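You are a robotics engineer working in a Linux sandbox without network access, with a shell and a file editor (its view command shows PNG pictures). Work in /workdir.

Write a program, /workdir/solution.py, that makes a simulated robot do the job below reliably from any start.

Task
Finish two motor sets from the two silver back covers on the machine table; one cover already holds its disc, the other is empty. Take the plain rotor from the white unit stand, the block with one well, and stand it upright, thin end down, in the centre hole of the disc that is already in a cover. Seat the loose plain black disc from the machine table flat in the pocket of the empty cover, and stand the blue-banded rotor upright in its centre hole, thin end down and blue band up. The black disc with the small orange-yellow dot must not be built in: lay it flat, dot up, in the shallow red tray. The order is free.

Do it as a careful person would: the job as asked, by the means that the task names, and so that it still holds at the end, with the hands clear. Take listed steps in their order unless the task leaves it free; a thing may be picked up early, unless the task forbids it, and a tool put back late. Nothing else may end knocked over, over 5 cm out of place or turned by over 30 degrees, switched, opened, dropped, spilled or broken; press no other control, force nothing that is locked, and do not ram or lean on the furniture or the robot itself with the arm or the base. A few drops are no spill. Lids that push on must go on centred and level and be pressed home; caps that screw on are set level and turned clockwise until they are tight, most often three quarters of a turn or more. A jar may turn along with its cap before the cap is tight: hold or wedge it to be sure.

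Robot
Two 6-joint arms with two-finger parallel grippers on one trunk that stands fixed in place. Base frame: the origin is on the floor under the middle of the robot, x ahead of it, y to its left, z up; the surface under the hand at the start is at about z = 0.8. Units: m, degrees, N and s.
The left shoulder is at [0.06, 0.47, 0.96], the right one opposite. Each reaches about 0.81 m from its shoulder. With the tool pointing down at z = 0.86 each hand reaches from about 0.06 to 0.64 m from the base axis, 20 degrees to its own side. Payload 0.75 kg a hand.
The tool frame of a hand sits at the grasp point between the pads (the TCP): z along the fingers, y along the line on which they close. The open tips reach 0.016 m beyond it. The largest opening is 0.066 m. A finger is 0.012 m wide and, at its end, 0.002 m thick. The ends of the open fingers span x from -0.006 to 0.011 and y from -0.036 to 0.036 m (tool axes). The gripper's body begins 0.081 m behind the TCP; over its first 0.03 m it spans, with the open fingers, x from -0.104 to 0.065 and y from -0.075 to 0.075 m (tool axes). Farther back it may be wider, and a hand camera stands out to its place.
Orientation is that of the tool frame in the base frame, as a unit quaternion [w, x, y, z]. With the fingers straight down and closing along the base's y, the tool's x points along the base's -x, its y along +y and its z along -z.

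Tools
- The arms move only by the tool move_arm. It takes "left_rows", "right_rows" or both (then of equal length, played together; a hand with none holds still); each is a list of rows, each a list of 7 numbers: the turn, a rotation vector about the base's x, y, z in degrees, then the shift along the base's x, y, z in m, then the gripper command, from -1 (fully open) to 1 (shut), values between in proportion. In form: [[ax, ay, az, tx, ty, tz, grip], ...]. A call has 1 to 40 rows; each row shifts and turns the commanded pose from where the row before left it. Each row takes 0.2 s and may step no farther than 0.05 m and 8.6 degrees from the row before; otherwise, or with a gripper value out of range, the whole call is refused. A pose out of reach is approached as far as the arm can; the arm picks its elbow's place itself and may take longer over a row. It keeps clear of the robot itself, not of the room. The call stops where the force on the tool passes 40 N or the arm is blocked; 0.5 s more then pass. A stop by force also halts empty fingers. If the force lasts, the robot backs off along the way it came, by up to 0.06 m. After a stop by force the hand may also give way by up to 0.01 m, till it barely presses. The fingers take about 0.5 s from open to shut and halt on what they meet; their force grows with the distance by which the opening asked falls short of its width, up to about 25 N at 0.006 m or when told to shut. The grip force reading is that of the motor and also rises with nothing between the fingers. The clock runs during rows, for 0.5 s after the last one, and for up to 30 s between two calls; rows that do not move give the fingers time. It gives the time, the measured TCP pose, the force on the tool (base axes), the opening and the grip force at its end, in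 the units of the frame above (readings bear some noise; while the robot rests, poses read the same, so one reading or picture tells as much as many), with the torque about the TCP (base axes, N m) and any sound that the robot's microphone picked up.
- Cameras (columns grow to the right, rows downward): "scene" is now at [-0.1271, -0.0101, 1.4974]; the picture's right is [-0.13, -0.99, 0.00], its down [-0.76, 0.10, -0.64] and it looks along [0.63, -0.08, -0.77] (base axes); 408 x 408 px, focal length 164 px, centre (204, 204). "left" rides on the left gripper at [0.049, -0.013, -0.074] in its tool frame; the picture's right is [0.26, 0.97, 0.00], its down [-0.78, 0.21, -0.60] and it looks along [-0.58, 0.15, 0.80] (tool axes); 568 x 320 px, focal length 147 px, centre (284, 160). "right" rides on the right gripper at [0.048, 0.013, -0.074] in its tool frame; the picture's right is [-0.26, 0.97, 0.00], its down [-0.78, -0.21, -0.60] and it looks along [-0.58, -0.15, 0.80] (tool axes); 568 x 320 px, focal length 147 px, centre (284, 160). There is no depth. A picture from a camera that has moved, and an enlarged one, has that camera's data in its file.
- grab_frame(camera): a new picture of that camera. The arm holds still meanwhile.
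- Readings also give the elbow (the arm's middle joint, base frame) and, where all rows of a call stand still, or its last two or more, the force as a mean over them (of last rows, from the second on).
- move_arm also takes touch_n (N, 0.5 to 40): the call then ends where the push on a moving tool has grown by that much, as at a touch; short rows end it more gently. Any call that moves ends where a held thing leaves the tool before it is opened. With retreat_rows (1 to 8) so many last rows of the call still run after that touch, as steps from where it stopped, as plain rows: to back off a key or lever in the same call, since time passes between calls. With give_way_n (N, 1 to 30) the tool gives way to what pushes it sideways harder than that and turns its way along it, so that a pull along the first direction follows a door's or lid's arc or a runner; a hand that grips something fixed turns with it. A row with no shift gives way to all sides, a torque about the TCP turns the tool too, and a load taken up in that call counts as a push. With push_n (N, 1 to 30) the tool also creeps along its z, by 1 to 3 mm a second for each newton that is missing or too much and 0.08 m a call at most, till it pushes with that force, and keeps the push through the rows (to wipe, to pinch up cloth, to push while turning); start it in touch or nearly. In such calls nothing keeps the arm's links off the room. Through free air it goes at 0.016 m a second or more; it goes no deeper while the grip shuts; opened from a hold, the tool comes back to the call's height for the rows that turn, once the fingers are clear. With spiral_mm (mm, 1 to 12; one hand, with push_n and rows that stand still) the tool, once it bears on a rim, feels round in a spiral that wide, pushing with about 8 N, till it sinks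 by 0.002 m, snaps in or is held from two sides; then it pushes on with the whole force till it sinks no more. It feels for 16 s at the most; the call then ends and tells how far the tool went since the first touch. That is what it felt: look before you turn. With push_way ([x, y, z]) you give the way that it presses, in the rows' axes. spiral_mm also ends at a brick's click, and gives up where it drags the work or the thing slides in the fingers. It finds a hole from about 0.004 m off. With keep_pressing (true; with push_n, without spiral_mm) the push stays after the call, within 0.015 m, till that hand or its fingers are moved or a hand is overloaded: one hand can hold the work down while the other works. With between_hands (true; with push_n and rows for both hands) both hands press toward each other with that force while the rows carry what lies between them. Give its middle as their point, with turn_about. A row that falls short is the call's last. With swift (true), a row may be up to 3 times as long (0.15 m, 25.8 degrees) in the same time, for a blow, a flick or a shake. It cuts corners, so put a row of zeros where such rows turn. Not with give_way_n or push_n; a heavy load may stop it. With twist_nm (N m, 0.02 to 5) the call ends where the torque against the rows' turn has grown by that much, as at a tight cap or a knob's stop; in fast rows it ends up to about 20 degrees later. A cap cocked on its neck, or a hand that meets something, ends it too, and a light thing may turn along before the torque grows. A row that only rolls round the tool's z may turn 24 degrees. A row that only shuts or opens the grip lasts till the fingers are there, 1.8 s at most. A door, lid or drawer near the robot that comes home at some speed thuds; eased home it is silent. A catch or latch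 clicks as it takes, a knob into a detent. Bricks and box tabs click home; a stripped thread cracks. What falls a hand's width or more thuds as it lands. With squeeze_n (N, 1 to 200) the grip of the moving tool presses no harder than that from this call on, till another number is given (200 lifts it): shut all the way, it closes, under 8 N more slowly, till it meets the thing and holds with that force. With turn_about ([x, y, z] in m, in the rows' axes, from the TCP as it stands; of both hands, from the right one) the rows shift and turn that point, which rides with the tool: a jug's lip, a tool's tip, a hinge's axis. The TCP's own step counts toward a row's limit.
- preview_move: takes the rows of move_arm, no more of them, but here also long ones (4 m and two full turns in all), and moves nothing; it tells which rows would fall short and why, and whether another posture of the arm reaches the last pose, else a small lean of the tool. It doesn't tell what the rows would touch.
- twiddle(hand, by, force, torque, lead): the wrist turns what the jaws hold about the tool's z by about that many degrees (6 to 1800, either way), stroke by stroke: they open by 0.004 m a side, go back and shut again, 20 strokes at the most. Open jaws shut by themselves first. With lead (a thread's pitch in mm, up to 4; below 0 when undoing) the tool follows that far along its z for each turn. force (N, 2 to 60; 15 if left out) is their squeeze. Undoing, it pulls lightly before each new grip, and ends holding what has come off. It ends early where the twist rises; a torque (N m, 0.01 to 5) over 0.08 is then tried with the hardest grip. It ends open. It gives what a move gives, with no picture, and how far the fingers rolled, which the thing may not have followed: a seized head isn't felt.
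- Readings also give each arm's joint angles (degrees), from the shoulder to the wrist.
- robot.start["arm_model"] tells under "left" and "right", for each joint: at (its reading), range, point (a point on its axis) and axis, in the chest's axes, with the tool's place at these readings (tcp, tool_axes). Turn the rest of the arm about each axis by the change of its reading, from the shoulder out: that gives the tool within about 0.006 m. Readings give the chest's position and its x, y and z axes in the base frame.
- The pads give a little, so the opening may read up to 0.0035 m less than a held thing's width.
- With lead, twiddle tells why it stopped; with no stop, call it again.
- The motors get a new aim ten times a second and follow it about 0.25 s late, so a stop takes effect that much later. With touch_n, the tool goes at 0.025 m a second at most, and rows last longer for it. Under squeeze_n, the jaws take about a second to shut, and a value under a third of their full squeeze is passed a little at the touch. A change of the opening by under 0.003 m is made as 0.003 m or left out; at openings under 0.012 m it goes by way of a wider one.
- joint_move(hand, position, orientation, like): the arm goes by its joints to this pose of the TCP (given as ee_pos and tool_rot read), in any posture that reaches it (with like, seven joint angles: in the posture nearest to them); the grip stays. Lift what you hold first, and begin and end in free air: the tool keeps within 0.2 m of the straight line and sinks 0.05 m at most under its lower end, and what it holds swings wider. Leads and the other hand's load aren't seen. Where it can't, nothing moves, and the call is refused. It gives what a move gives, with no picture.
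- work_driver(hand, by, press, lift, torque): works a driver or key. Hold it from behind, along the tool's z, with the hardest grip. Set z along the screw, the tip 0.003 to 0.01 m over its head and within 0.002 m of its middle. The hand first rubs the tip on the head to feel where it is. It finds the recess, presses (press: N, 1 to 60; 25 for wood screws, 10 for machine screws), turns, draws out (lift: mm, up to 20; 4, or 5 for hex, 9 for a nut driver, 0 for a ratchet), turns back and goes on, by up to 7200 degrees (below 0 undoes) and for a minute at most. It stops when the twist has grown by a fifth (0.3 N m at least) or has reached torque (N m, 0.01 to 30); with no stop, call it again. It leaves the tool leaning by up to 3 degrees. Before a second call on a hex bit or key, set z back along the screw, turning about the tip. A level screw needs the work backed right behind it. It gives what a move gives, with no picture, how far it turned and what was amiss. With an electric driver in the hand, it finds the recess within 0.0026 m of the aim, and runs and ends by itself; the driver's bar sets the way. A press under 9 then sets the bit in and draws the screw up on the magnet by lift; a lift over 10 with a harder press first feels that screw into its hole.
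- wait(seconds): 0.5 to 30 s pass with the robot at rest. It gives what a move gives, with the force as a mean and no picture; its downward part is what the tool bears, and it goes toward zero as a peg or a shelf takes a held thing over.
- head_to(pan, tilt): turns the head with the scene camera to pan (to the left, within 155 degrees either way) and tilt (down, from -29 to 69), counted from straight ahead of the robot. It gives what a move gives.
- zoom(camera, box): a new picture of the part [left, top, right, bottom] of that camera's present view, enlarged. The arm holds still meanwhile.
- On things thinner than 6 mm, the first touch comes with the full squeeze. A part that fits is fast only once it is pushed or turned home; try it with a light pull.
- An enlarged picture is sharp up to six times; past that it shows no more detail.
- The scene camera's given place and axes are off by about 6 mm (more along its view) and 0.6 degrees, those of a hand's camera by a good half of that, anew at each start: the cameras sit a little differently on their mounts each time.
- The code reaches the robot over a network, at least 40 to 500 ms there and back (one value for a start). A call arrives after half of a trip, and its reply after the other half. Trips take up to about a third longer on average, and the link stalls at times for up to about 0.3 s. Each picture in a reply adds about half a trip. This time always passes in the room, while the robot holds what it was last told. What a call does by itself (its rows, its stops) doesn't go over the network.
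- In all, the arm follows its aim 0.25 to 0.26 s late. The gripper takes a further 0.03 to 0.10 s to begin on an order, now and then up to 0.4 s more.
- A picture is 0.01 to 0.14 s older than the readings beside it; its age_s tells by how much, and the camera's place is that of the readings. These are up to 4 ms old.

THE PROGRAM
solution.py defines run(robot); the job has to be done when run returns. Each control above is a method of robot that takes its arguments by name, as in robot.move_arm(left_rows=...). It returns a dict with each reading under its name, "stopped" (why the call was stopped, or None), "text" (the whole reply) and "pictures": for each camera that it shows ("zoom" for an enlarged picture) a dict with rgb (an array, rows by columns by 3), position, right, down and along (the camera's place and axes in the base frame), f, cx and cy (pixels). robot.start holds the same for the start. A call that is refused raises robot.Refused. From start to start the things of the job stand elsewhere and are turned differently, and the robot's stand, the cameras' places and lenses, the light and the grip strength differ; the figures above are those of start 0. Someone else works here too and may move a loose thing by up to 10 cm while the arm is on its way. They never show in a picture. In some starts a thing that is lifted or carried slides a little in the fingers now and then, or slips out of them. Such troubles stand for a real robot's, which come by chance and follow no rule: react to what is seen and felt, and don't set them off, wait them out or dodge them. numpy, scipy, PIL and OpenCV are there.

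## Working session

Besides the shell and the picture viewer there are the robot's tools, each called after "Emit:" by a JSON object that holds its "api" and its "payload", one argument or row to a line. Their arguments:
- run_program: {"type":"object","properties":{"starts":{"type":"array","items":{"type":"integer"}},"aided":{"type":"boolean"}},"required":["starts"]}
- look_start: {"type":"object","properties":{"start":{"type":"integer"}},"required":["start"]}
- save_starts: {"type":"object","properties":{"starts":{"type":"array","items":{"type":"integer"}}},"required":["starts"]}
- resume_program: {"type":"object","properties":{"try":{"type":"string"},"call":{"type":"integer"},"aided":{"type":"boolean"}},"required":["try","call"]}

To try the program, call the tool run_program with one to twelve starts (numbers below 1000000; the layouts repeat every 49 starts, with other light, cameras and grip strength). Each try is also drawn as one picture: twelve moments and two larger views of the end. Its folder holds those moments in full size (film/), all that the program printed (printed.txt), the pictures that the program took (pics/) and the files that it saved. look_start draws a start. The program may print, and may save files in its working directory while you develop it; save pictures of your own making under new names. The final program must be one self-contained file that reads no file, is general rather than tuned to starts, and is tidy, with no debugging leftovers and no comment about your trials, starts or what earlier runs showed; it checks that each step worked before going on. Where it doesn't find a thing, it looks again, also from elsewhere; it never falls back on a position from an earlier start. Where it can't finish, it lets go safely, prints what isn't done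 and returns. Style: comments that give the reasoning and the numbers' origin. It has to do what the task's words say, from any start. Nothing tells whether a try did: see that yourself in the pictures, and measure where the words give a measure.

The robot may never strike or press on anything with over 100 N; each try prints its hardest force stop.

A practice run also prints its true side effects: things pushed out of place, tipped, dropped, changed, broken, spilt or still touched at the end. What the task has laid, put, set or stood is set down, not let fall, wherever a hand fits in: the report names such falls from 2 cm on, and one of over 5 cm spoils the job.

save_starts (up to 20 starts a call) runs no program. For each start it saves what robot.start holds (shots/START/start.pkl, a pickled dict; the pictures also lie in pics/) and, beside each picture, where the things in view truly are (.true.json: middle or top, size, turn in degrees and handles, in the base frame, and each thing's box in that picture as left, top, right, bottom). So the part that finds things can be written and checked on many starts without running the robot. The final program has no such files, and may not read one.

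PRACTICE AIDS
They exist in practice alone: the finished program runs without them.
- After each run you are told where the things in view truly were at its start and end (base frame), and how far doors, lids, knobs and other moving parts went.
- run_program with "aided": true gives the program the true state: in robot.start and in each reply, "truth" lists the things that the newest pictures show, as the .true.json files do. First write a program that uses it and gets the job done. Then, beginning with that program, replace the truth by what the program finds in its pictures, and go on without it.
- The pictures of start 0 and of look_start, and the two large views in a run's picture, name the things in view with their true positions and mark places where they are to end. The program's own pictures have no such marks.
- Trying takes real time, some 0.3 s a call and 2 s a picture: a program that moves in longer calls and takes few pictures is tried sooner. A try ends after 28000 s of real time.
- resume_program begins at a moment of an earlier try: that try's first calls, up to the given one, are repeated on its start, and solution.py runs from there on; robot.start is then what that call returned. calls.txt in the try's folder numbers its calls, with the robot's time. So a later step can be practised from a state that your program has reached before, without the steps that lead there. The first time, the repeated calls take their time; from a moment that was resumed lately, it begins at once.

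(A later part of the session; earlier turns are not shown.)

Emit:
{"api": "run_program", "payload": {
  "starts": [2,18,24,28],
  "aided": true
}}

```text
start 2: the program ran to its end; ended at 1314 s after 557 calls; force stops 1, the hardest at 40 N; side effects: none; picture: runs/030_start2/film.png
truly, at the start (base frame, m): rotor middle [0.527, 0.015, 0.912], turned -90.0 degrees; inertia disc bore top [0.465, 0.18, 0.798], turned -102.0 degrees; inertia disc middle [0.361, -0.124, 0.804], turned -177.0 degrees; back cover pocket top [0.493, -0.156, 0.813], turned -45.0 degrees; blue banded rotor middle [0.505, -0.303, 0.82], turned -90.0 degrees; inertia disc bore top [0.361, -0.124, 0.785], turned 6.0 degrees; test disc middle [0.386, 0.077, 0.806], turned -63.0 degrees; red reject tray top [0.76, -0.339, 0.803], turned -2.0 degrees; back cover middle [0.493, -0.156, 0.812], turned -43.0 degrees; bench scale middle [0.46, -0.5, 0.809], turned -90.0 degrees; white unit stand middle [0.527, 0.015, 0.834], turned -90.0 degrees; bench scale tare button middle [0.374, -0.555, 0.819], slid to -0.0 (shut 0.0, open 0.002); top drawer middle [0.486, 0.576, 0.637], slid to 0.0 (shut 0.0, open 0.34); green rack middle [0.645, -0.04, 0.811], turned -90.0 degrees
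truly, at the end (base frame, m): rotor middle [0.455, 0.278, 0.822], turned -167.0 degrees; inertia disc bore top [0.466, 0.178, 0.798], turned -102.0 degrees; inertia disc middle [0.493, -0.156, 0.817], turned -152.0 degrees; back cover pocket top [0.493, -0.157, 0.813], turned -45.0 degrees; blue banded rotor middle [0.494, -0.156, 0.88], turned 51.0 degrees; inertia disc bore top [0.493, -0.156, 0.798], turned 31.0 degrees; test disc middle [0.737, -0.293, 0.81], turned -140.0 degrees; red reject tray top [0.773, -0.335, 0.803], turned -4.0 degrees; bench scale tare button middle [0.374, -0.555, 0.819], slid to -0.0 (shut 0.0, open 0.002); bench scale middle [0.46, -0.5, 0.809], turned -90.0 degrees; gauge measure button middle [0.395, -0.718, 0.842], slid to -0.0 (shut 0.0, open 0.004); index button middle [0.622, 0.4, 0.839], slid to -0.0 (shut 0.0, open 0.004); back button middle [0.622, 0.35, 0.839], slid to -0.0 (shut 0.0, open 0.004); inertia disc middle [0.466, 0.178, 0.817], turned -90.0 degrees; back cover middle [0.465, 0.18, 0.812], turned -90.0 degrees; press button middle [0.622, 0.3, 0.839], slid to -0.0 (shut 0.0, open 0.004)
truly, parts that move: bench scale tare button slides from 0 (shut) to 2 (open) mm: -0 at the start, -0 to -0 on the way, -0 at the end; top drawer slides from 0 (shut) to 340 (open) mm: 0 at the start, 0 to 0 on the way, 0 at the end; gauge measure button slides from 0 (shut) to 4 (open) mm: -0 at the start, -0 to -0 on the way, -0 at the end; gauge probe slides from 0 (shut) to 60 (open) mm: -0 at the start, -0 to -0 on the way, -0 at the end; arbor press ram slides from 0 (shut) to 39 (open) mm: 0 at the start, 0 to 0 on the way, 0 at the end; arbor press lever turns from 0 (shut) to 90 (open) degrees: -0 at the start, -0 to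 -0 on the way, -0 at the end; index button slides from 0 (shut) to 4 (open) mm: -0 at the start, -0 to -0 on the way, -0 at the end; back button slides from 0 (shut) to 4 (open) mm: -0 at the start, -0 to -0 on the way, -0 at the end
Not done: the plain rotor is not seen in place in the built-in disc.

start 18: the program ran to its end; ended at 860 s after 349 calls; force stops 0; side effects: spare rotor on the floor; picture: runs/030_start18/film.png
truly, at the start (base frame, m): rotor middle [0.527, 0.065, 0.912], turned -90.0 degrees; inertia disc bore top [0.465, 0.23, 0.798], turned -102.0 degrees; inertia disc middle [0.35, -0.11, 0.804], turned 96.0 degrees; back cover pocket top [0.495, -0.075, 0.813], turned 20.0 degrees; blue banded rotor middle [0.505, -0.252, 0.82], turned -90.0 degrees; inertia disc bore top [0.35, -0.11, 0.785], turned -81.0 degrees; test disc middle [0.399, 0.072, 0.806], turned -80.0 degrees; red reject tray top [0.698, -0.262, 0.803], turned -19.0 degrees; back cover middle [0.495, -0.075, 0.812], turned 22.0 degrees; top drawer middle [0.486, 0.626, 0.637], slid to 0.0 (shut 0.0, open 0.34); bench scale middle [0.46, -0.45, 0.809], turned -90.0 degrees; bench scale tare button middle [0.374, -0.505, 0.819], slid to -0.0 (shut 0.0, open 0.002); white unit stand middle [0.527, 0.065, 0.834], turned -90.0 degrees; back button middle [0.622, 0.4, 0.839], slid to -0.0 (shut 0.0, open 0.004)
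truly, at the end (base frame, m): rotor middle [0.466, 0.319, 0.823], turned 31.0 degrees; inertia disc bore top [0.466, 0.229, 0.798], turned -105.0 degrees; inertia disc middle [0.495, -0.076, 0.817], turned 96.0 degrees; back cover pocket top [0.495, -0.075, 0.813], turned 20.0 degrees; blue banded rotor middle [0.331, -0.065, 0.02], turned -15.0 degrees; inertia disc bore top [0.495, -0.076, 0.798], turned -81.0 degrees; test disc middle [0.675, -0.256, 0.81], turned 148.0 degrees; red reject tray top [0.699, -0.263, 0.803], turned -20.0 degrees; bench scale tare button middle [0.374, -0.505, 0.819], slid to -0.0 (shut 0.0, open 0.002); bench scale middle [0.46, -0.45, 0.809], turned -90.0 degrees; gauge measure button middle [0.395, -0.668, 0.842], slid to -0.0 (shut 0.0, open 0.004); inertia disc middle [0.466, 0.229, 0.817], turned -93.0 degrees; back cover middle [0.465, 0.228, 0.812], turned -90.0 degrees; index button middle [0.622, 0.45, 0.839], slid to -0.0 (shut 0.0, open 0.004); back button middle [0.622, 0.4, 0.839], slid to -0.0 (shut 0.0, open 0.004); press button middle [0.622, 0.35, 0.839], slid to -0.0 (shut 0.0, open 0.004)
truly, parts that move: top drawer slides from 0 (shut) to 340 (open) mm: 0 at the start, 0 to 0 on the way, 0 at the end; bench scale tare button slides from 0 (shut) to 2 (open) mm: -0 at the start, -0 to -0 on the way, -0 at the end; back button slides from 0 (shut) to 4 (open) mm: -0 at the start, -0 to -0 on the way, -0 at the end; gauge measure button slides from 0 (shut) to 4 (open) mm: -0 at the start, -0 to -0 on the way, -0 at the end; gauge probe slides from 0 (shut) to 60 (open) mm: -0 at the start, -0 to -0 on the way, -0 at the end; arbor press ram slides from 0 (shut) to 39 (open) mm: 0 at the start, 0 to 0 on the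 way, 0 at the end; arbor press lever turns from 0 (shut) to 90 (open) degrees: -0 at the start, -0 to -0 on the way, -0 at the end; press button slides from 0 (shut) to 4 (open) mm: -0 at the start, -0 to -0 on the way, -0 at the end
Not done: the plain rotor is not seen in place in the built-in disc.
Not done: the blue-banded rotor is not seen in place in the plain disc.

start 24: the program ran to its end; ended at 923 s after 450 calls; force stops 0; side effects: none; picture: runs/030_start24/film.png
truly, at the start (base frame, m): rotor middle [0.477, 0.065, 0.912], turned -90.0 degrees; inertia disc bore top [0.415, 0.23, 0.798], turned -102.0 degrees; inertia disc middle [0.372, -0.163, 0.804], turned 57.0 degrees; back cover pocket top [0.484, -0.176, 0.813], turned -93.0 degrees; blue banded rotor middle [0.455, -0.252, 0.82], turned -90.0 degrees; inertia disc bore top [0.372, -0.163, 0.785], turned -120.0 degrees; test disc middle [0.318, 0.074, 0.806], turned -28.0 degrees; red reject tray top [0.718, -0.242, 0.803], turned 31.0 degrees; bench scale middle [0.41, -0.45, 0.809], turned -90.0 degrees; back cover middle [0.484, -0.176, 0.812], turned -91.0 degrees; bench scale tare button middle [0.324, -0.505, 0.819], slid to -0.0 (shut 0.0, open 0.002); arbor press ram middle [0.66, -0.45, 1.123], slid to 0.0 (shut 0.0, open 0.039); arbor press lever middle [0.666, -0.495, 1.228], turned to -0.0 degrees (shut 0.0, open 90.0); top drawer middle [0.436, 0.626, 0.637], slid to 0.0 (shut 0.0, open 0.34); gauge measure button middle [0.345, -0.668, 0.842], slid to -0.0 (shut 0.0, open 0.004); red reject tray middle [0.718, -0.242, 0.815], turned 31.0 degrees
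truly, at the end (base frame, m): rotor middle [0.327, 0.211, 0.82], turned -179.0 degrees; inertia disc bore top [0.415, 0.23, 0.798], turned -102.0 degrees; inertia disc middle [0.483, -0.178, 0.817], turned 41.0 degrees; back cover pocket top [0.484, -0.177, 0.813], turned -93.0 degrees; blue banded rotor middle [0.455, -0.252, 0.82], turned -90.0 degrees; inertia disc bore top [0.483, -0.178, 0.798], turned -136.0 degrees; test disc middle [0.699, -0.254, 0.81], turned -10.0 degrees; red reject tray top [0.718, -0.242, 0.803], turned 30.0 degrees; bench scale tare button middle [0.324, -0.505, 0.819], slid to -0.0 (shut 0.0, open 0.002); bench scale middle [0.41, -0.45, 0.809], turned -90.0 degrees; gauge measure button middle [0.345, -0.668, 0.842], slid to -0.0 (shut 0.0, open 0.004); inertia disc middle [0.415, 0.23, 0.817], turned -90.0 degrees; back button middle [0.572, 0.4, 0.839], slid to -0.0 (shut 0.0, open 0.004); back cover middle [0.415, 0.23, 0.812], turned -90.0 degrees; gauge probe middle [0.4, -0.744, 0.955], slid to -0.0 (shut 0.0, open 0.06); arbor press ram middle [0.66, -0.45, 1.123], slid to 0.0 (shut 0.0, open 0.039)
truly, parts that move: bench scale tare button slides from 0 (shut) to 2 (open) mm: -0 at the start, -0 to -0 on the way, -0 at the end; arbor press ram slides from 0 (shut) to 39 (open) mm: 0 at the start, 0 to 0 on the way, 0 at the end; arbor press lever turns from 0 (shut) to 90 (open) degrees: -0 at the start, -0 to -0 on the way, -0 at the end; top drawer slides from 0 (shut) to 340 (open) mm: 0 at the start, 0 to 0 on the way, 0 at the end; gauge measure button slides from 0 (shut) to 4 (open) mm: -0 at the start, -0 to -0 on the way, -0 at the end; gauge probe slides from 0 (shut) to 60 (open) mm: -0 at the start, -0 to -0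 on the way, -0 at the end; press power switch turns from 0 (shut) to 90 (open) degrees: 90 at the start, 90 to 90 on the way, 90 at the end; index button slides from 0 (shut) to 4 (open) mm: -0 at the start, -0 to -0 on the way, -0 at the end
Not done: the plain rotor is not seen in place in the built-in disc.
Not done: the plain disc is not seen in place in the empty cover.
Not done: the blue-banded rotor is not seen in place in the plain disc.

start 28: the program ran to its end; ended at 1297 s after 526 calls; force stops 0; side effects: rotor on the floor; picture: runs/030_start28/film.png
truly, at the start (base frame, m): rotor middle [0.527, 0.115, 0.912], turned -90.0 degrees; inertia disc bore top [0.465, 0.28, 0.798], turned -102.0 degrees; inertia disc middle [0.39, -0.111, 0.804], turned 40.0 degrees; back cover pocket top [0.489, -0.047, 0.813], turned -100.0 degrees; blue banded rotor middle [0.505, -0.203, 0.82], turned -90.0 degrees; inertia disc bore top [0.39, -0.111, 0.785], turned -137.0 degrees; test disc middle [0.412, 0.151, 0.806], turned -179.0 degrees; red reject tray top [0.719, -0.176, 0.803], turned -65.0 degrees; back cover middle [0.489, -0.047, 0.812], turned -98.0 degrees; white unit stand middle [0.527, 0.115, 0.834], turned -90.0 degrees; bench scale middle [0.46, -0.4, 0.809], turned -90.0 degrees; bench scale tare button middle [0.374, -0.455, 0.819], slid to -0.0 (shut 0.0, open 0.002); top drawer middle [0.486, 0.676, 0.637], slid to 0.0 (shut 0.0, open 0.34); back button middle [0.622, 0.45, 0.839], slid to -0.0 (shut 0.0, open 0.004); green rack middle [0.645, 0.06, 0.811], turned -90.0 degrees
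truly, at the end (base frame, m): inertia disc bore top [0.474, 0.279, 0.798], turned -100.0 degrees; inertia disc middle [0.491, -0.046, 0.817], turned 40.0 degrees; back cover pocket top [0.491, -0.047, 0.813], turned -99.0 degrees; blue banded rotor middle [0.554, -0.123, 0.822], turned 45.0 degrees; inertia disc bore top [0.491, -0.046, 0.798], turned -137.0 degrees; test disc middle [0.697, -0.186, 0.81], turned 164.0 degrees; red reject tray top [0.719, -0.176, 0.803], turned -65.0 degrees; bench scale tare button middle [0.374, -0.455, 0.819], slid to -0.0 (shut 0.0, open 0.002); bench scale middle [0.46, -0.4, 0.809], turned -90.0 degrees; gauge measure button middle [0.395, -0.618, 0.842], slid to -0.0 (shut 0.0, open 0.004); inertia disc middle [0.474, 0.279, 0.817], turned -88.0 degrees; back cover middle [0.472, 0.279, 0.812], turned -86.0 degrees; back button middle [0.622, 0.45, 0.839], slid to -0.0 (shut 0.0, open 0.004); press button middle [0.622, 0.4, 0.839], slid to -0.0 (shut 0.0, open 0.004); counter reset button middle [0.622, 0.35, 0.839], slid to -0.0 (shut 0.0, open 0.004); press power switch middle [0.626, 0.3, 0.844], turned to 90.0 degrees (shut 0.0, open 90.0)
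truly, parts that move: bench scale tare button slides from 0 (shut) to 2 (open) mm: -0 at the start, -0 to -0 on the way, -0 at the end; top drawer slides from 0 (shut) to 340 (open) mm: 0 at the start, 0 to 0 on the way, 0 at the end; back button slides from 0 (shut) to 4 (open) mm: -0 at the start, -0 to -0 on the way, -0 at the end; gauge measure button slides from 0 (shut) to 4 (open) mm: -0 at the start, -0 to -0 on the way, -0 at the end; gauge probe slides from 0 (shut) to 60 (open) mm: -0 at the start, -0 to -0 on the way, -0 at the end; arbor press ram slides from 0 (shut) to 39 (open) mm: 0 at the start, 0 to 0 on the way, 0 at the end; gauge air valve turns from 0 (shut) to 90 (open) degrees: 0 at the start, 0 to 0 on the way, 0 at the end; arbor press lever turns from 0 (shut) to 90 (open) degrees: -0 at the start, -0 to -0 on the way, -0 at the end
Not done: the plain rotor is not seen in place in the built-in disc.
Not done: the blue-banded rotor is not seen in place in the plain disc.
```

```bash
cd /workdir/dev; wc -l parts/*.py; ./st.sh 030; cat build.sh lg.sh st.sh
```

```text
   178 parts/10_geometry.py
   133 parts/20_pictures.py
   288 parts/30_shapes.py
   156 parts/40_belief.py
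   229 parts/50_arm.py
   429 parts/60_world.py
   273 parts/70_plans.py
   406 parts/80_job.py
  2092 total
030_start18:  miss:tray | SEARCH T:pr/l45 S DROP ! ! | T:pr/l60 ! miss:plain | T:pd/r15 S DROP ! ! miss:plain | T:pd/r5 S. T:dd/r25 S ! ! | T:pr/l65 ! | T:dd/r35 S ! ! | T:dd/r25 S DROP ! ! | T:br/r65 Sd DROP ! ! miss:blue | T:pr/l65 ! miss:blue miss:plain | T:dd/r35 S. SEARCH miss:blue miss:plain miss:blue miss:plain miss:blue miss:plain | SEARCH miss:blue miss:plain miss:blue miss:plain miss:blue miss:plain | SEARCH miss:blue miss:plain miss:blue miss:plain miss:blue miss:plain | ! !
030_start2:  | T:pr/l50 S DROP ! ! | T:pr/l60 ! | T:pr/l55 ! | T:pd/r15 S ! ! | T:pd/r5 S ! ! | T:pd/r15 S ! ! | T:dd/r35 S DROP ! ! | T:dd/r35 ! | T:dd/r45 ! | T:pr/l55 ! miss:plain | SEARCH miss:plain miss:plain T:pd/r25 S. T:br/r60 Sd DROP ! ! miss:plain | T:br/r110 ASIDE T:br/r75 ASIDE T:br/r55 Sd DROP ! ! miss:plain | T:br/r55 S ! ! | T:pr/l65 ! miss:plain | T:br/r65 S.. SEARCH miss:plain miss:plain | ! | ! | ! miss:plain | SEARCH miss:plain | !
030_start24:  | T:pr/l50 S DROP ! ! | T:pr/l110 ASIDE T:pr/l55 ! | T:pd/r5 S DROP ! ! | ! | ! | T:dd/r35 ! | T:dd/r35 S DROP ! ! | T:dd/r35 S DROP ! ! | ! | ! | ! | ! | ! | ! | T:dd/r35 S. ! miss:plain | SEARCH miss:plain miss:plain ! miss:plain | ! miss:plain | SEARCH miss:plain miss:plain miss:plain | SEARCH miss:plain miss:plain miss:plain | SEARCH miss:plain miss:plain miss:plain | ! ! !
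030_start28:  | T:pr/l45 S DROP ! ! | T:pr/l50 S DROP ! ! miss:plain | SEARCH miss:plain miss:plain T:pd/r15 S DROP ! ! miss:plain | T:pd/r15 S... T:dd/l15 ASIDE T:dd/r35 S DROP ! ! | ! | T:dd/r45 S DROP ! ! | T:br/r65 Sd DROP ! INHAND ! S DROP ! ! | ! | ! | ! miss:plain | T:dd/r25 ASIDE T:dd/r35 S. ! miss:plain | ! miss:plain | ! miss:blue | T:pr/r55 ! miss:blue | T:pr/r50 ! miss:blue | T:pr/r55 ! miss:blue | T:pr/r60 ! miss:blue miss:plain | SEARCH miss:blue miss:plain miss:blue miss:plain miss:blue | SEARCH miss:blue miss:blue miss:blue | SEARCH miss:blue miss:blue miss:blue | ! !
#!/bin/bash
cd /workdir/dev; if [ "$1" = final ]; then cat parts/*.py > ../solution.py; else cat parts/*.py hooks.py $1 > ../solution.py; fi; python3 -m py_compile ../solution.py
#!/bin/bash
# lg.sh RUN_startS [from] [to]
cat /workdir/runs/$1/log.txt | sed 's/  */ /g; s/\[ /[/g; s/ \]/]/g; s/blue-banded/blue/; s/ true \[[^]]*\]//; s/\.\([] ]\)/\1/g; s/ [0-9.]*s$//' | cut -c1-170 | sed -n "${2:-1},${3:-\$}p"
#!/bin/bash
# st.sh RUN : one line of events per start
for d in /workdir/runs/$1_start*; do r=$(basename $d); echo "$r: $(./lg.sh $r | awk '/TAKE/{printf " T:%s%s/%s%s", substr($4,1,1), substr($5,1,1), substr($6,1,1), $8} /SET/{printf " S"} / dip /{printf "."} /PUSH/{printf " PUSH"} /DRAG/{printf "d"} /DROP/{printf " DROP"} /HERE/{printf " HERE"} /ASIDE/{printf " ASIDE"} /SEARCH/{printf " SEARCH"} /INHAND/{printf " INHAND"} /STOCK/{printf " |"} /MISSING/{printf " miss:%s",$4} /PRINT/{printf " !"} /Traceback/{printf " CRASH"}')"; done
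```

```bash
cd /workdir/dev; cat parts/10_geometry.py parts/20_pictures.py parts/30_shapes.py
```

```text
import collections
import contextlib
import functools
import itertools

import cv2
import numpy as np
from scipy.spatial.transform import Rotation

MM = 0.001
DEG = np.pi / 180
UP = np.array([0.0, 0.0, 1.0])
TABLE_Z = 0.8           # as the task gives it; the filter refines it


class Trouble(Exception):
    """A step did not come out as it should; the text says what was seen."""


# ---------------------------------------------------------------- geometry

def rot(vector):
    """Rotation matrix of a rotation vector."""
    return cv2.Rodrigues(np.asarray(vector, float))[0]


def rotvec(matrix):
    """Rotation vector of a rotation matrix (the direct form is exact for small turns)."""
    cos = (np.trace(matrix) - 1) / 2
    if cos < -0.9:
        return Rotation.from_matrix(matrix).as_rotvec()
    skew = (matrix - matrix.T)[[2, 0, 1], [1, 2, 0]] / 2
    sin = np.linalg.norm(skew)
    return skew * (np.arctan2(sin, cos) / sin if sin > 1e-9 else 1.0)


def unit(v):
    return np.asarray(v, float) / np.linalg.norm(v, axis=-1, keepdims=True)


def frame(place=(0, 0, 0), axes=None):
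    pose = np.eye(4)
    pose[:3, 3] = place
    if axes is not None:
        pose[:3, :3] = axes
    return pose


def inverse(pose):
    return frame(-pose[:3, :3].T @ pose[:3, 3], pose[:3, :3].T)


def apply(pose, points):
    return np.asarray(points) @ pose[:3, :3].T + pose[:3, 3]


def nudged(pose, twist):
    """The pose shifted by twist[:3] and turned about its own origin by twist[3:]."""
    return frame(pose[:3, 3] + twist[:3], rot(twist[3:]) @ pose[:3, :3])


def shifted(pose, shift):
    return frame(pose[:3, 3] + shift, pose[:3, :3])


def upright_at(pose):
    """A frame with the base's axes at the origin of a pose, in that pose's coordinates."""
    return frame(axes=pose[:3, :3].T)


def twist_between(start, end):
    return np.r_[end[:3, 3] - start[:3, 3], rotvec(end[:3, :3] @ start[:3, :3].T)]


def spreads(shift_mm, turn_degrees):
    """Spread of a twist: three shifts and three turns, each given once for all or singly."""
    return np.r_[np.ones(3) * shift_mm * MM, np.ones(3) * turn_degrees * DEG]


def attitude(heading, lean):
    """Tool axes with the fingers leaning from straight down toward a heading, the jaws level.

    With a positive lean the hand's camera is on the low side and looks under what is held.
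    """
    return rot(heading * UP) @ rot([0, -lean, 0]) @ np.diag([-1.0, 1.0, -1.0])


def bearing(v):
    return np.arctan2(v[1], v[0])


def angle_about(axis, start, end):
    """The turn about an axis that brings one direction nearest to another."""
    return np.arctan2(np.linalg.det([axis, start, end]), start @ end - (axis @ start) * (axis @ end))


def tilt_of(pose):
    return np.arccos(np.clip(pose[2, 2], -1, 1))


def circle(count):
    """Level unit vectors all round."""
    angles = np.arange(count) * 2 * np.pi / count
    return np.stack([np.cos(angles), np.sin(angles), 0 * angles], 1)


class Chain:
    """One arm's kinematics in the base frame, from the model that the robot reports."""

    JOINTS = [0, 1, 3, 4, 5, 6]     # the third of the seven readings is a fixed joint

    def __init__(self, start, side):
        model = start["arm_model"][side]
        chest = np.array(start["chest position"])
        self.at = np.radians(model["at"])[self.JOINTS]
        self.points = np.array(model["point"])[self.JOINTS] + chest
        self.axes = unit(np.array(model["axis"])[self.JOINTS])
        left, _, right = np.linalg.svd(np.array(model["tool_axes"]).T)
        self.tool = frame(np.array(model["tcp"]) + chest, left @ right)
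        self.shoulder = self.points[1]
        self.range = np.radians(model["range"])[self.JOINTS]
        # Plans keep off the joint stops, off the stretched elbow (straight at 11 degrees) and
        # off the straight wrist, where the robot's own solver would flip the forearm.
        self.roomy = self.range + np.array([4, -4]) * DEG
        self.roomy[2, 0] = 24 * DEG
        self.roomy[3] = -140 * DEG, 140 * DEG
        self.roomy[4, 0] = 16 * DEG

    def forward(self, joints):
        """Tool pose, and the place and direction of each joint's axis."""
        turn, shift = np.eye(3), np.zeros(3)
        points, axes = np.empty((6, 3)), np.empty((6, 3))
        for i in range(6):
            points[i], axes[i] = turn @ self.points[i] + shift, turn @ self.axes[i]
            turn = turn @ rot(self.axes[i] * (joints[i] - self.at[i]))
            shift = points[i] - turn @ self.points[i]
        return frame(shift, turn) @ self.tool, points, axes

    def pose(self, joints):
        return self.forward(joints)[0]

    def jacobian(self, joints):
        pose, points, axes = self.forward(joints)
        return pose, np.vstack([np.cross(axes, pose[:3, 3] - points).T, axes.T])

    def torques(self, joints, load):
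        """Gravity's torque on each joint (N m): of the arm itself, and of a load (kg) at the TCP.

        The masses of upper arm, forearm and hand are those usual for an arm of this build.
        """
        pose, points, axes = self.forward(joints)
        shoulder, elbow, wrist = points[[1, 2, 4]]
        places = np.array([0.26 * shoulder + 0.74 * elbow, 0.37 * elbow + 0.63 * wrist,
                           (wrist + pose[:3, 3]) / 2, pose[:3, 3]])
        per_kg = (np.cross(places[:, None] - points, -9.81 * UP) * axes).sum(2)
        per_kg[0, 2:] = per_kg[1, 3:] = 0
        return np.array([0.79, 0.74, 0.7]) @ per_kg[:3], load * per_kg[3]

    def solve(self, goal):
        """Joint angles for a tool pose, elbow up and wrist bent forward; None if out of reach.

        The wrist's three axes meet in a point, so each joint in turn has one thing to aim.
        """
        shoulder, elbow, wrist = self.points[[1, 2, 4]]
        target = apply(goal @ inverse(self.tool), wrist) - shoulder
        upper, fore = np.linalg.norm([elbow - shoulder, wrist - elbow], axis=1)
        cos_bend = (target @ target - upper ** 2 - fore ** 2) / (2 * upper * fore)
        if abs(cos_bend) > 1:
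            return None
        joints = self.at.copy()
        joints[2] += np.arccos(cos_bend) - angle_about(self.axes[2], elbow - shoulder, wrist - elbow)
        for i, column in ((0, None), (1, None), (3, 2), (4, 2), (5, 0)):
            pose, points, axes = self.forward(joints)
            now, wanted = (points[4] - shoulder, target) if i < 2 else (pose[:3, column], goal[:3, column])
            joints[i] += angle_about(axes[i], now, wanted)
        return (joints + np.pi) % (2 * np.pi) - np.pi


# ---------------------------------------------------------------- pictures

# What an edge of an outline looks like. The first three have a sign: the named quantity grows
# along the edge's normal. Polished steel mirrors its surroundings, so its edges have none.
BRIGHTER, BLUER, REDDER, ANY_EDGE = range(4)

# Colours at the level of View, where the table is at about 150; wide enough for a colour cast.
COLOURS = {
    "black": lambda r, g, b: r + g + b < 3 * 65,
    "bright": lambda r, g, b: r + g + b > 3 * 100,
    "red": lambda r, g, b: r > 1.35 * g + 5,
    "blue": lambda r, g, b: (b > 1.35 * r + 12) & (b > 1.08 * g),
    "yellow": lambda r, g, b: (r > 1.3 * b + 25) & (g > b + 15),
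}


def sample(image, pixels):
    """Bilinear samples at an (n, m, 2) array of pixels."""
    pixels = pixels.astype(np.float32)
    return cv2.remap(image, pixels[..., 0], pixels[..., 1], cv2.INTER_LINEAR)


class View:
    """A picture with its camera's data."""

    def __init__(self, picture):
        self.rgb, self.f = picture["rgb"], picture["f"]
        self.centre = np.array([picture["cx"], picture["cy"]]) - 0.5    # as an array index
        self.size = np.array(self.rgb.shape[1::-1])
        left, _, right = np.linalg.svd(np.stack([picture[k] for k in ("right", "down", "along")], 1))
        self.read_pose = frame(picture["position"], left @ right)
        # Scaled to a fixed level, so that thresholds hold in any light.
        self.level = 150 / max(np.percentile(self.rgb[::4, ::4].mean(2), 80), 60)
        self.hidden = np.zeros(self.rgb.shape[:2], np.uint8)    # where the fingers are
        self._gradients, self._fields = {}, {}

    def project(self, points):
        return self.centre + self.f * points[..., :2] / np.maximum(points[..., 2:], 1e-3)

    def from_above(self, camera, low, high, pixel):
        """What a camera at the same place would show of the table between two corners if it
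        looked straight down. There a thing keeps its size wherever it lies."""
        centre = np.array([camera[0, 3] - low[0], high[1] - camera[1, 3]]) / pixel
        xs, ys = np.meshgrid(np.arange(low[0] + pixel / 2, high[0], pixel), np.arange(high[1] - pixel / 2, low[1], -pixel))
        pixels = self.project(apply(inverse(camera), np.stack([xs, ys, 0 * xs + TABLE_Z], -1)))
        view = View(dict(rgb=sample(self.rgb, pixels), f=(camera[2, 3] - TABLE_Z) / pixel, cx=centre[0], cy=centre[1],
                         position=camera[:3, 3], right=[1, 0, 0], down=[0, -1, 0], along=-UP))
        view.level = self.level
        return view

    def pixel_rates(self, points, origin):
        """How the pixels of points move with a twist of their body about origin: (n, 2, 6)."""
        rates = np.zeros((len(points), 2, 3))
        rates[:, 0, 0] = rates[:, 1, 1] = 1
        rates[:, :, 2] = -points[:, :2] / points[:, 2:]
        rates *= (self.f / points[:, 2])[:, None, None]
        return np.concatenate([rates, np.cross((points - origin)[:, None], rates)], 2)

    def shows(self, pixels, border=3):
        inside = ((pixels > border) & (pixels < self.size - 1 - border)).all(-1)
        u, v = np.clip(np.rint(pixels), 0, self.size - 1).astype(int).T
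        return inside & (self.hidden[v, u] == 0)

    def share(self, colour, points):
        """What share of the points that show has this colour; none if hardly any show."""
        pixels = self.project(points)
        u, v = np.rint(pixels[self.shows(pixels)]).astype(int).T
        return COLOURS[colour](*(self.rgb[v, u] * self.level).T).mean() if len(u) > 5 else 0.0

    def gradients(self, blur):
        """Gradients (along u, along v) of brightness, blueness and redness."""
        if blur not in self._gradients:
            rgb = (self.rgb * self.level).astype(np.float32)
            red, green, blue = cv2.split(cv2.GaussianBlur(rgb, (0, 0), blur))
            layers = cv2.merge([(red + green + blue) / 3, blue - red, red - green])
            self._gradients[blur] = [cv2.Sobel(layers, cv2.CV_32F, *way, scale=blur / 8)
                                     for way in ((1, 0), (0, 1))]
        return self._gradients[blur]

    def field(self, look, blur):
        """Edge directions as two layers, of length near 1 on clear edges and near 0 on grain."""
        if (look, blur) not in self._fields:
            du, dv = self.gradients(blur)
            if look == ANY_EDGE:    # the doubled angle takes the sign away
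                size = (du ** 2 + dv ** 2).sum(2) + 3.0 ** 2
                layers = (du ** 2 - dv ** 2).sum(2) / size, 2 * (du * dv).sum(2) / size
            else:
                du, dv = du[..., look], dv[..., look]
                size = np.sqrt(du ** 2 + dv ** 2 + 5.0 ** 2)
                layers = du / size, dv / size
            self._fields[look, blur] = layers
        return self._fields[look, blur]

    def score_shifts(self, pixels, normals, looks, reach, blur, stride, shares=1.0):
        """How well an outline lies on edges (1: all of it) at each shift up to reach pixels."""
        steps = int(np.ceil(reach / stride))
        pad = steps * stride
        total = np.zeros((2 * steps + 1, 2 * steps + 1), np.float32)
        doubled = np.stack([normals[:, 0] ** 2 - normals[:, 1] ** 2, 2 * normals.prod(1)], 1)
        weights = (np.where(looks == ANY_EDGE, doubled.T, normals.T) * shares).T.astype(np.float32)
        centres = np.rint(pixels).astype(int)
        first = np.maximum(0, -((centres - pad) // stride))     # clip the window to the picture
        last = np.minimum(2 * steps, (self.size - 1 - centres + pad) // stride) + 1
        low, high = centres - pad + first * stride, centres - pad + (last - 1) * stride + 1
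        for look, weight, a, b, c, d in itertools.compress(zip(looks, weights, first, last, low, high),
                                                           (last > first).all(1)):
            for layer, factor in zip(self.field(look, blur), weight):
                total[a[1]:b[1], a[0]:b[0]] += factor * layer[c[1]:d[1]:stride, c[0]:d[0]:stride]
        offsets = np.arange(-pad, pad + 1, stride)
        return total / len(pixels), np.stack(np.meshgrid(offsets, offsets), -1)

    def find_edges(self, pixels, normals, looks, reach):
        """Distance along each normal to the best edge within reach, and whether there is one."""
        steps = np.arange(-reach, reach + 0.1, 0.5)
        line = pixels[:, None] + normals[:, None] * steps[:, None]
        du, dv = (sample(layers, line) for layers in self.gradients(1.0))
        nu, nv = normals[:, 0, None, None], normals[:, 1, None, None]
        across, along = du * nu + dv * nv, du * nv - dv * nu
        rows, layer, signless = np.arange(len(pixels)), np.minimum(looks, 2), looks == ANY_EDGE
        across, along = (np.where(signless[:, None], np.linalg.norm(g, axis=2), g[rows, :, layer])
                         for g in (across, along))
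        middle = across[:, 1:-1]
        peak = ((middle >= across[:, :-2]) & (middle >= across[:, 2:]) & (middle > 3.5)
                & (np.abs(along[:, 1:-1]) < 0.4 * middle + 1))
        # Reflections inside steel are often stronger than its outline, so strength counts
        # little there and nearness decides.
        merit = np.where(signless[:, None], np.minimum(middle, 10), np.minimum(middle, 30))
        best = (peak * merit / (1 + (steps[1:-1] / reach) ** 2)).argmax(1)
        a, b, c = (across[rows, best + k] for k in range(3))
        fraction = np.clip((a - c) / np.minimum(2 * (a - 2 * b + c), -1e-6), -0.5, 0.5)
        return steps[best + 1] + 0.5 * fraction, peak[rows, best]


# ---------------------------------------------------------------- shapes
# The parts' sizes were measured on enlarged pictures. An outline is a table with one row per
# edge point: place (3), tangent (3), direction in which the look grows (3), look (1).

def edge_rows(points, tangents, outward, look):
    rows = np.empty((len(points), 10))
    rows[:, :3], rows[:, 3:6], rows[:, 6:9], rows[:, 9] = points, tangents, outward, look
    return rows


def ring(radius, height, count, look, sign=1):
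    outward = circle(count)
    tangents = outward[:, [1, 0, 2]] * [-1, 1, 0]
    return edge_rows(radius * outward + height * UP, tangents, sign * outward, look)


def segment(start, end, count, outward, look):
    points = start + (np.arange(count)[:, None] + 0.5) / count * (end - start)
    return edge_rows(points, unit(end - start), outward, look)


def prism_rim(corners, height, look):
    """Top rim of an upright prism, its corners given counterclockwise; a point every 7 mm."""
    corners = np.c_[corners, np.full(len(corners), height)]
    return np.vstack([segment(a, b, round(np.linalg.norm(b - a) / (7 * MM)), unit(np.cross(b - a, UP)), look)
                      for a, b in zip(corners, np.roll(corners, -1, 0))])


def facing(rim, eye):
    """Which rows of an upright wall's rim lie on the side toward the eye."""
    return ((eye - rim[:, :3])[:, :2] * rim[:, 6:8]).sum(1) > 0


def wall_outline(rim, depth, eye):
    """Outline of an upright body from its top rim: the near side shows the foot instead."""
    rim = rim.copy()
    rim[facing(rim, eye), 2] -= depth
    return rim


def rectangle(half_x, half_y):
    return np.array([[half_x, half_y], [-half_x, half_y], [-half_x, -half_y], [half_x, -half_y]])


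def patch(radii, height):
    """Points on level rings, where a colour is looked for."""
    return np.vstack([radius * MM * circle(60) + height * UP for radius in radii])


def behind(cylinders, points, eye):
    """Which points are hidden from the eye by coaxial cylinders (bottom, top, radius)."""
    ray = eye - points + 1e-9
    a, b = (ray[:, :2] ** 2).sum(1), (ray[:, :2] * points[:, :2]).sum(1)
    hidden = np.zeros(len(points), bool)
    for bottom, top, radius in cylinders:
        slack = 0.2 * MM        # so that a body does not hide its own outline
        square = b ** 2 - a * ((points[:, :2] ** 2).sum(1) - (radius - slack) ** 2)
        root = np.sqrt(np.maximum(square, 0))
        ends = (np.array([[bottom + slack], [top - slack]]) - points[:, 2]) / ray[:, 2]
        enter = np.maximum(np.maximum((-b - root) / a, ends.min(0)), 0)
        hidden |= (square > 0) & (enter < np.minimum(np.minimum((root - b) / a, ends.max(0)), 1))
    return hidden


def gap_from(*beyond):
    """Distance from a body, given how far points lie beyond its bounds; negative inside."""
    beyond = np.column_stack(beyond)
    return np.linalg.norm(np.maximum(beyond, 0), axis=1) + np.minimum(beyond.max(1), 0)


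class Shape:
    """cylinders hide what is behind them; colour is found at the points of spots; yaws is
    the turns that a search tries, up to the angle after which the shape repeats; misfit is the
    share by which a fitted outline may be off in size; with a support of sure, a search ends."""

    cylinders, colour, spots, yaws, misfit, sure = [], None, None, [0.0], 0.003, 0.58

    @classmethod
    def bare(cls, rows, pose, screens=()):
        """The rows that a camera sees past the shape itself and past screens (pose, cylinders)."""
        eye = inverse(pose)[:3, 3]
        for into, cylinders in [(np.eye(4), cls.cylinders), *screens]:
            rows = rows[~behind(cylinders, apply(into, rows[:, :3]), apply(into, eye))]
        return rows

    @classmethod
    def edges(cls, pose, screens=()):
        return cls.bare(cls.outline(inverse(pose)[:3, 3]), pose, screens)

    @classmethod
    def has_colour(cls, view, pose, screens=()):
        return not cls.colour or view.share(cls.colour, apply(pose, cls.bare(cls.spots, pose, screens))) > 0.4

    @classmethod
    def gap(cls, points):
        radii, z = np.hypot(points[:, 0], points[:, 1]), points[:, 2]
        return np.min([gap_from(radii - radius, np.maximum(bottom - z, z - top))
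                       for bottom, top, radius in cls.cylinders], 0)

    @classmethod
    def surface(cls):
        """Points that stand for the shape when it is carried."""
        return np.vstack([radius * circle(12) + z * UP for *ends, radius in cls.cylinders for z in ends])


class Disc(Shape):
    """Black disc with a bright hub. Its origin is the middle of its top face."""

    RADIUS, THICKNESS, HUB, MASS = 29.5 * MM, 9 * MM, 9 * MM, 0.15
    cylinders = [(-THICKNESS, 0, RADIUS)]
    colour, spots, sure = "black", patch(range(12, 28, 2), 0), 0.8
    rim, hub = ring(RADIUS, 0, 64, BRIGHTER), ring(HUB, 0, 40, BRIGHTER, -1)
    resting = frame((0, 0, TABLE_Z + THICKNESS))

    @classmethod
    def outline(cls, eye):
        return np.vstack([wall_outline(cls.rim, cls.THICKNESS, eye), cls.hub])


class SeatedDisc(Disc):
    """In a pocket's shade the black rim does not show; the hub does."""

    @classmethod
    def outline(cls, eye):
        return cls.hub


class Cover(Shape):
    """Square cover with cut corners, a round boss and a pocket. Origin: the middle of its foot."""

    HALF, CORNER, PLATE, TOP = 40 * MM, 26.1 * MM, 20 * MM, 24 * MM
    FLOOR, POCKET, MOUTH = 13 * MM, 31.5 * MM, 32.7 * MM
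    yaws, resting = np.arange(0, 90, 15) * DEG, frame((0, 0, TABLE_Z))
    rim = prism_rim([(HALF, CORNER), (CORNER, HALF), (-CORNER, HALF), (-HALF, CORNER), (-HALF, -CORNER),
                     (-CORNER, -HALF), (CORNER, -HALF), (HALF, -CORNER)], PLATE, ANY_EDGE)
    mouth = ring(MOUTH, TOP, 32, ANY_EDGE)
    seat = frame((0, 0, FLOOR + Disc.THICKNESS))

    @classmethod
    def outline(cls, eye):
        return np.vstack([wall_outline(cls.rim, cls.PLATE, eye), cls.mouth])

    @classmethod
    def gap(cls, points):
        across = np.abs(points[:, :2])
        corner = (across.sum(1) - cls.HALF - cls.CORNER) / np.sqrt(2)
        return gap_from(np.maximum(across.max(1) - cls.HALF, corner), points[:, 2] - cls.TOP)


class EmptyCover(Cover):
    """The bearing on the pocket's floor is matt: hole, light ring, dark seal, light ring."""

    bearing = np.vstack([ring(radius * MM, Cover.FLOOR, 24, BRIGHTER, sign)
                         for radius, sign in ((6.8, 1), (9.2, -1), (11.9, 1))])

    @classmethod
    def outline(cls, eye):
        points = cls.bearing[:, :3]
        at_mouth = points + (eye - points) * (cls.TOP - cls.FLOOR) / (eye[2] - cls.FLOOR)
        return np.vstack([super().outline(eye), cls.bearing[np.hypot(*at_mouth[:, :2].T) < cls.POCKET]])


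class Rotor(Shape):
    """Stepped steel shaft. Origin: the middle of its thick body; z points from the thin end."""

    FOOT, RADIUS, MASS = -67 * MM, 20 * MM, 0.65
    cylinders = (np.array([(0, 24, 6), (24, 30, 8.5), (30, 36, 12), (36, 98, 20), (98, 104, 11),
                           (104, 160, 9.5)]) * MM + [FOOT, FOOT, 0])
    yaws, resting = np.arange(0, 360, 5) * DEG, frame((0, 0, TABLE_Z + RADIUS), rot([0, np.pi / 2, 0]))
    foot, on_foot = frame(FOOT * UP), frame(-FOOT * UP)     # the foot in the rotor's frame, and the reverse
    misfit = 0.03       # as the light falls, the end plates show one edge or the other
    # The chamfered foot, two steps, the body's ends and the chamfered top; the seams in the body.
    rims, seams = (np.vstack([ring(radius * MM, (height - 67) * MM, count, ANY_EDGE) for height, radius, count in rings])
                   for rings in ([(0, 5, 16), (24, 8.5, 12), (30, 12, 12), (36, 20, 24), (98, 20, 24), (160, 8.5, 12)],
                                 [(38.2, 20, 20), (67, 20, 24), (95.8, 20, 20)]))
    flank = np.vstack([segment(np.array([radius, 0, bottom + MM]), np.array([radius, 0, top - MM]), count, UP, 0)
                       for (bottom, top, radius), count in zip(cylinders, (12, 2, 2, 18, 1, 12))])

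    @classmethod
    def outline(cls, eye):
        radii, heights = cls.flank[:, :1], cls.flank[:, 2:3]
        grazing = np.arccos(np.minimum(radii / np.hypot(eye[0], eye[1]), 1))
        rows = [cls.rims, cls.seams] if np.linalg.norm(eye) < 0.25 else [cls.rims]      # too fine from afar
        for angles in (bearing(eye) - grazing, bearing(eye) + grazing):     # where the sight grazes it
            outward = np.c_[np.cos(angles), np.sin(angles), 0 * angles]
            rows.append(edge_rows(radii * outward + heights * UP, UP, outward, ANY_EDGE))
        return np.vstack(rows)

    @classmethod
    def heights_for(cls, width):
        """Heights on the axis, about 12 mm apart, at which the rotor is nearest to this width."""
        misses = np.abs(2 * cls.cylinders[:, 2] - width)
        return [height for bottom, top, _ in cls.cylinders[misses < misses.min() + 3.5 * MM]
                for height in np.arange(bottom + 4 * MM, top, 12 * MM)]


class BlueRotor(Rotor):
    BAND = Rotor.FOOT + 108 * MM, Rotor.FOOT + 118.5 * MM
    colour, spots = "blue", patch([9.6], np.mean(BAND) + MM)
    band = np.vstack([ring(9.6 * MM, height, 24, BLUER) for height in BAND])
    band[:, 6:9] = np.repeat([UP, -UP], 24, 0)

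    @classmethod
    def outline(cls, eye):
        return np.vstack([super().outline(eye), cls.band])


class Stand(Shape):
    """White block with the well in its middle. Origin: the middle of its foot."""

    HALF, TOP = 55 * MM, 68 * MM
    cylinders = [(0, TOP, HALF)]
    colour, spots = "bright", patch([35, 45], TOP)
    yaws, resting = np.arange(0, 90, 10) * DEG, frame((0, 0, TABLE_Z))
    rim = prism_rim(rectangle(HALF, HALF), TOP, ANY_EDGE)
    seat = frame((0, 0, TOP + 31 * MM))     # the rotor's body, 62 mm long, rests on the top

    @classmethod
    def outline(cls, eye):
        return np.vstack([wall_outline(cls.rim, cls.TOP, eye), cls.rim[facing(cls.rim, eye)]])

    @classmethod
    def gap(cls, points):
        return gap_from(np.abs(points[:, :2]) - cls.HALF, points[:, 2] - cls.TOP)


class Tray(Shape):
    """Shallow red tray. Origin: the middle of its foot."""

    HALF, TOP, FLOOR, WALL = np.array([78, 73]) * MM, 30 * MM, 4 * MM, 4 * MM
    colour, spots = "red", patch([20, 40, 60], 10 * MM)
    yaws, resting = np.arange(0, 180, 10) * DEG, frame((0, 0, TABLE_Z))
    rim = prism_rim(rectangle(*HALF), TOP, REDDER)
    rim = rim[(np.abs(rim[:, :2]) < HALF - 10 * MM).any(1)]     # the corners are round

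    @classmethod
    def outline(cls, eye):
        return wall_outline(cls.rim, cls.TOP, eye) * ([1] * 6 + [-1] * 3 + [1])

    @classmethod
    def holds(cls, pose):
        """Whether a disc at this pose is in the tray. Beside it, it would be far farther out."""
        return (np.abs(pose[:2, 3]) < cls.HALF - Disc.RADIUS / 2).all() and pose[2, 3] < cls.TOP

    @classmethod
    def gap(cls, points):
        beyond = gap_from(np.abs(points[:, :2]) - cls.HALF)
        return gap_from(np.maximum(beyond, -beyond - cls.WALL), points[:, 2] - cls.TOP)


class Gripper:
    """The hand in its tool frame; a finger's y counts outward from its pad."""

    TIP, TIP_X = 15.5 * MM, (-4 * MM, 6.4 * MM)
    POINT = frame((np.mean(TIP_X), 0, TIP))     # the end of the shut fingers
    PAD = 3 * MM * UP                           # where a rotor's axis passes between them
    # The three straight edges of a fingertip that the hand's camera sees, and their outsides.
    EDGES = np.array([[(6.44, 2.09, 15), (10.34, 10.77, -5), (1, 0, 0)],
                      [(5, 0, 15.42), (-2.5, 0, 15.5), (0, -0.5, 1)],
                      [(-3.96, 0.11, 14), (-11.4, 2.14, -6), (-1, -0.5, 0)]]) * MM
    TAPER = np.array([[(-4, 0, 15.5), (-4, 2, 15.5), (6.4, 2, 15.5), (6.4, 0, 15.5)],
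                      [(-27, 4, -55), (-27, 30, -55), (20, 31, -55), (20, 4, -55)]]) * MM
    # With its bow and its slide, this is what a finger hides from the camera.
    HULL = np.vstack([*TAPER, np.array([(20, 41, -41), (22, 50, -66), (-27, 0, -80)]) * MM])
    # Spheres of 12 mm that fill the body, the bracket behind it and the camera.
    BODY = np.array([(*point, 12) for point in itertools.chain(
        itertools.product((-23, 0, 23), range(-63, 64, 21), (-87, -105, -122)),
        itertools.product((-92, -70, -48), (-18, 0, 18), (-97, -122)),
        itertools.product((40, 54), (-15, 0, 15), (-78, -95)))]) * MM

    @staticmethod
    def on_both(points, opening):
        return [(points + [0, opening / 2, 0]) * [1, side, 1] for side in (1, -1)]

    @classmethod
    def outline(cls, opening):
        return np.vstack([segment(*(line + [0, opening / 2, 0]) * [1, side, 1], 10, outward * [1, side, 1], BRIGHTER)
                          for side in (1, -1) for line, outward in zip(cls.EDGES[:, :2], cls.EDGES[:, 2])])

    @classmethod
    def fingers(cls, opening):
        """Points along the fingers' edges."""
        shares = np.array([0, 0.06, 0.12, 0.2, 0.3, 0.4, 0.55, 0.7, 0.85, 1])[:, None, None]
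        corners = cls.TAPER[0] + shares * (cls.TAPER[1] - cls.TAPER[0])
        points = np.concatenate([corners, (corners + np.roll(corners, 1, 1)) / 2]).reshape(-1, 3)
        return np.vstack(cls.on_both(points, opening))
```

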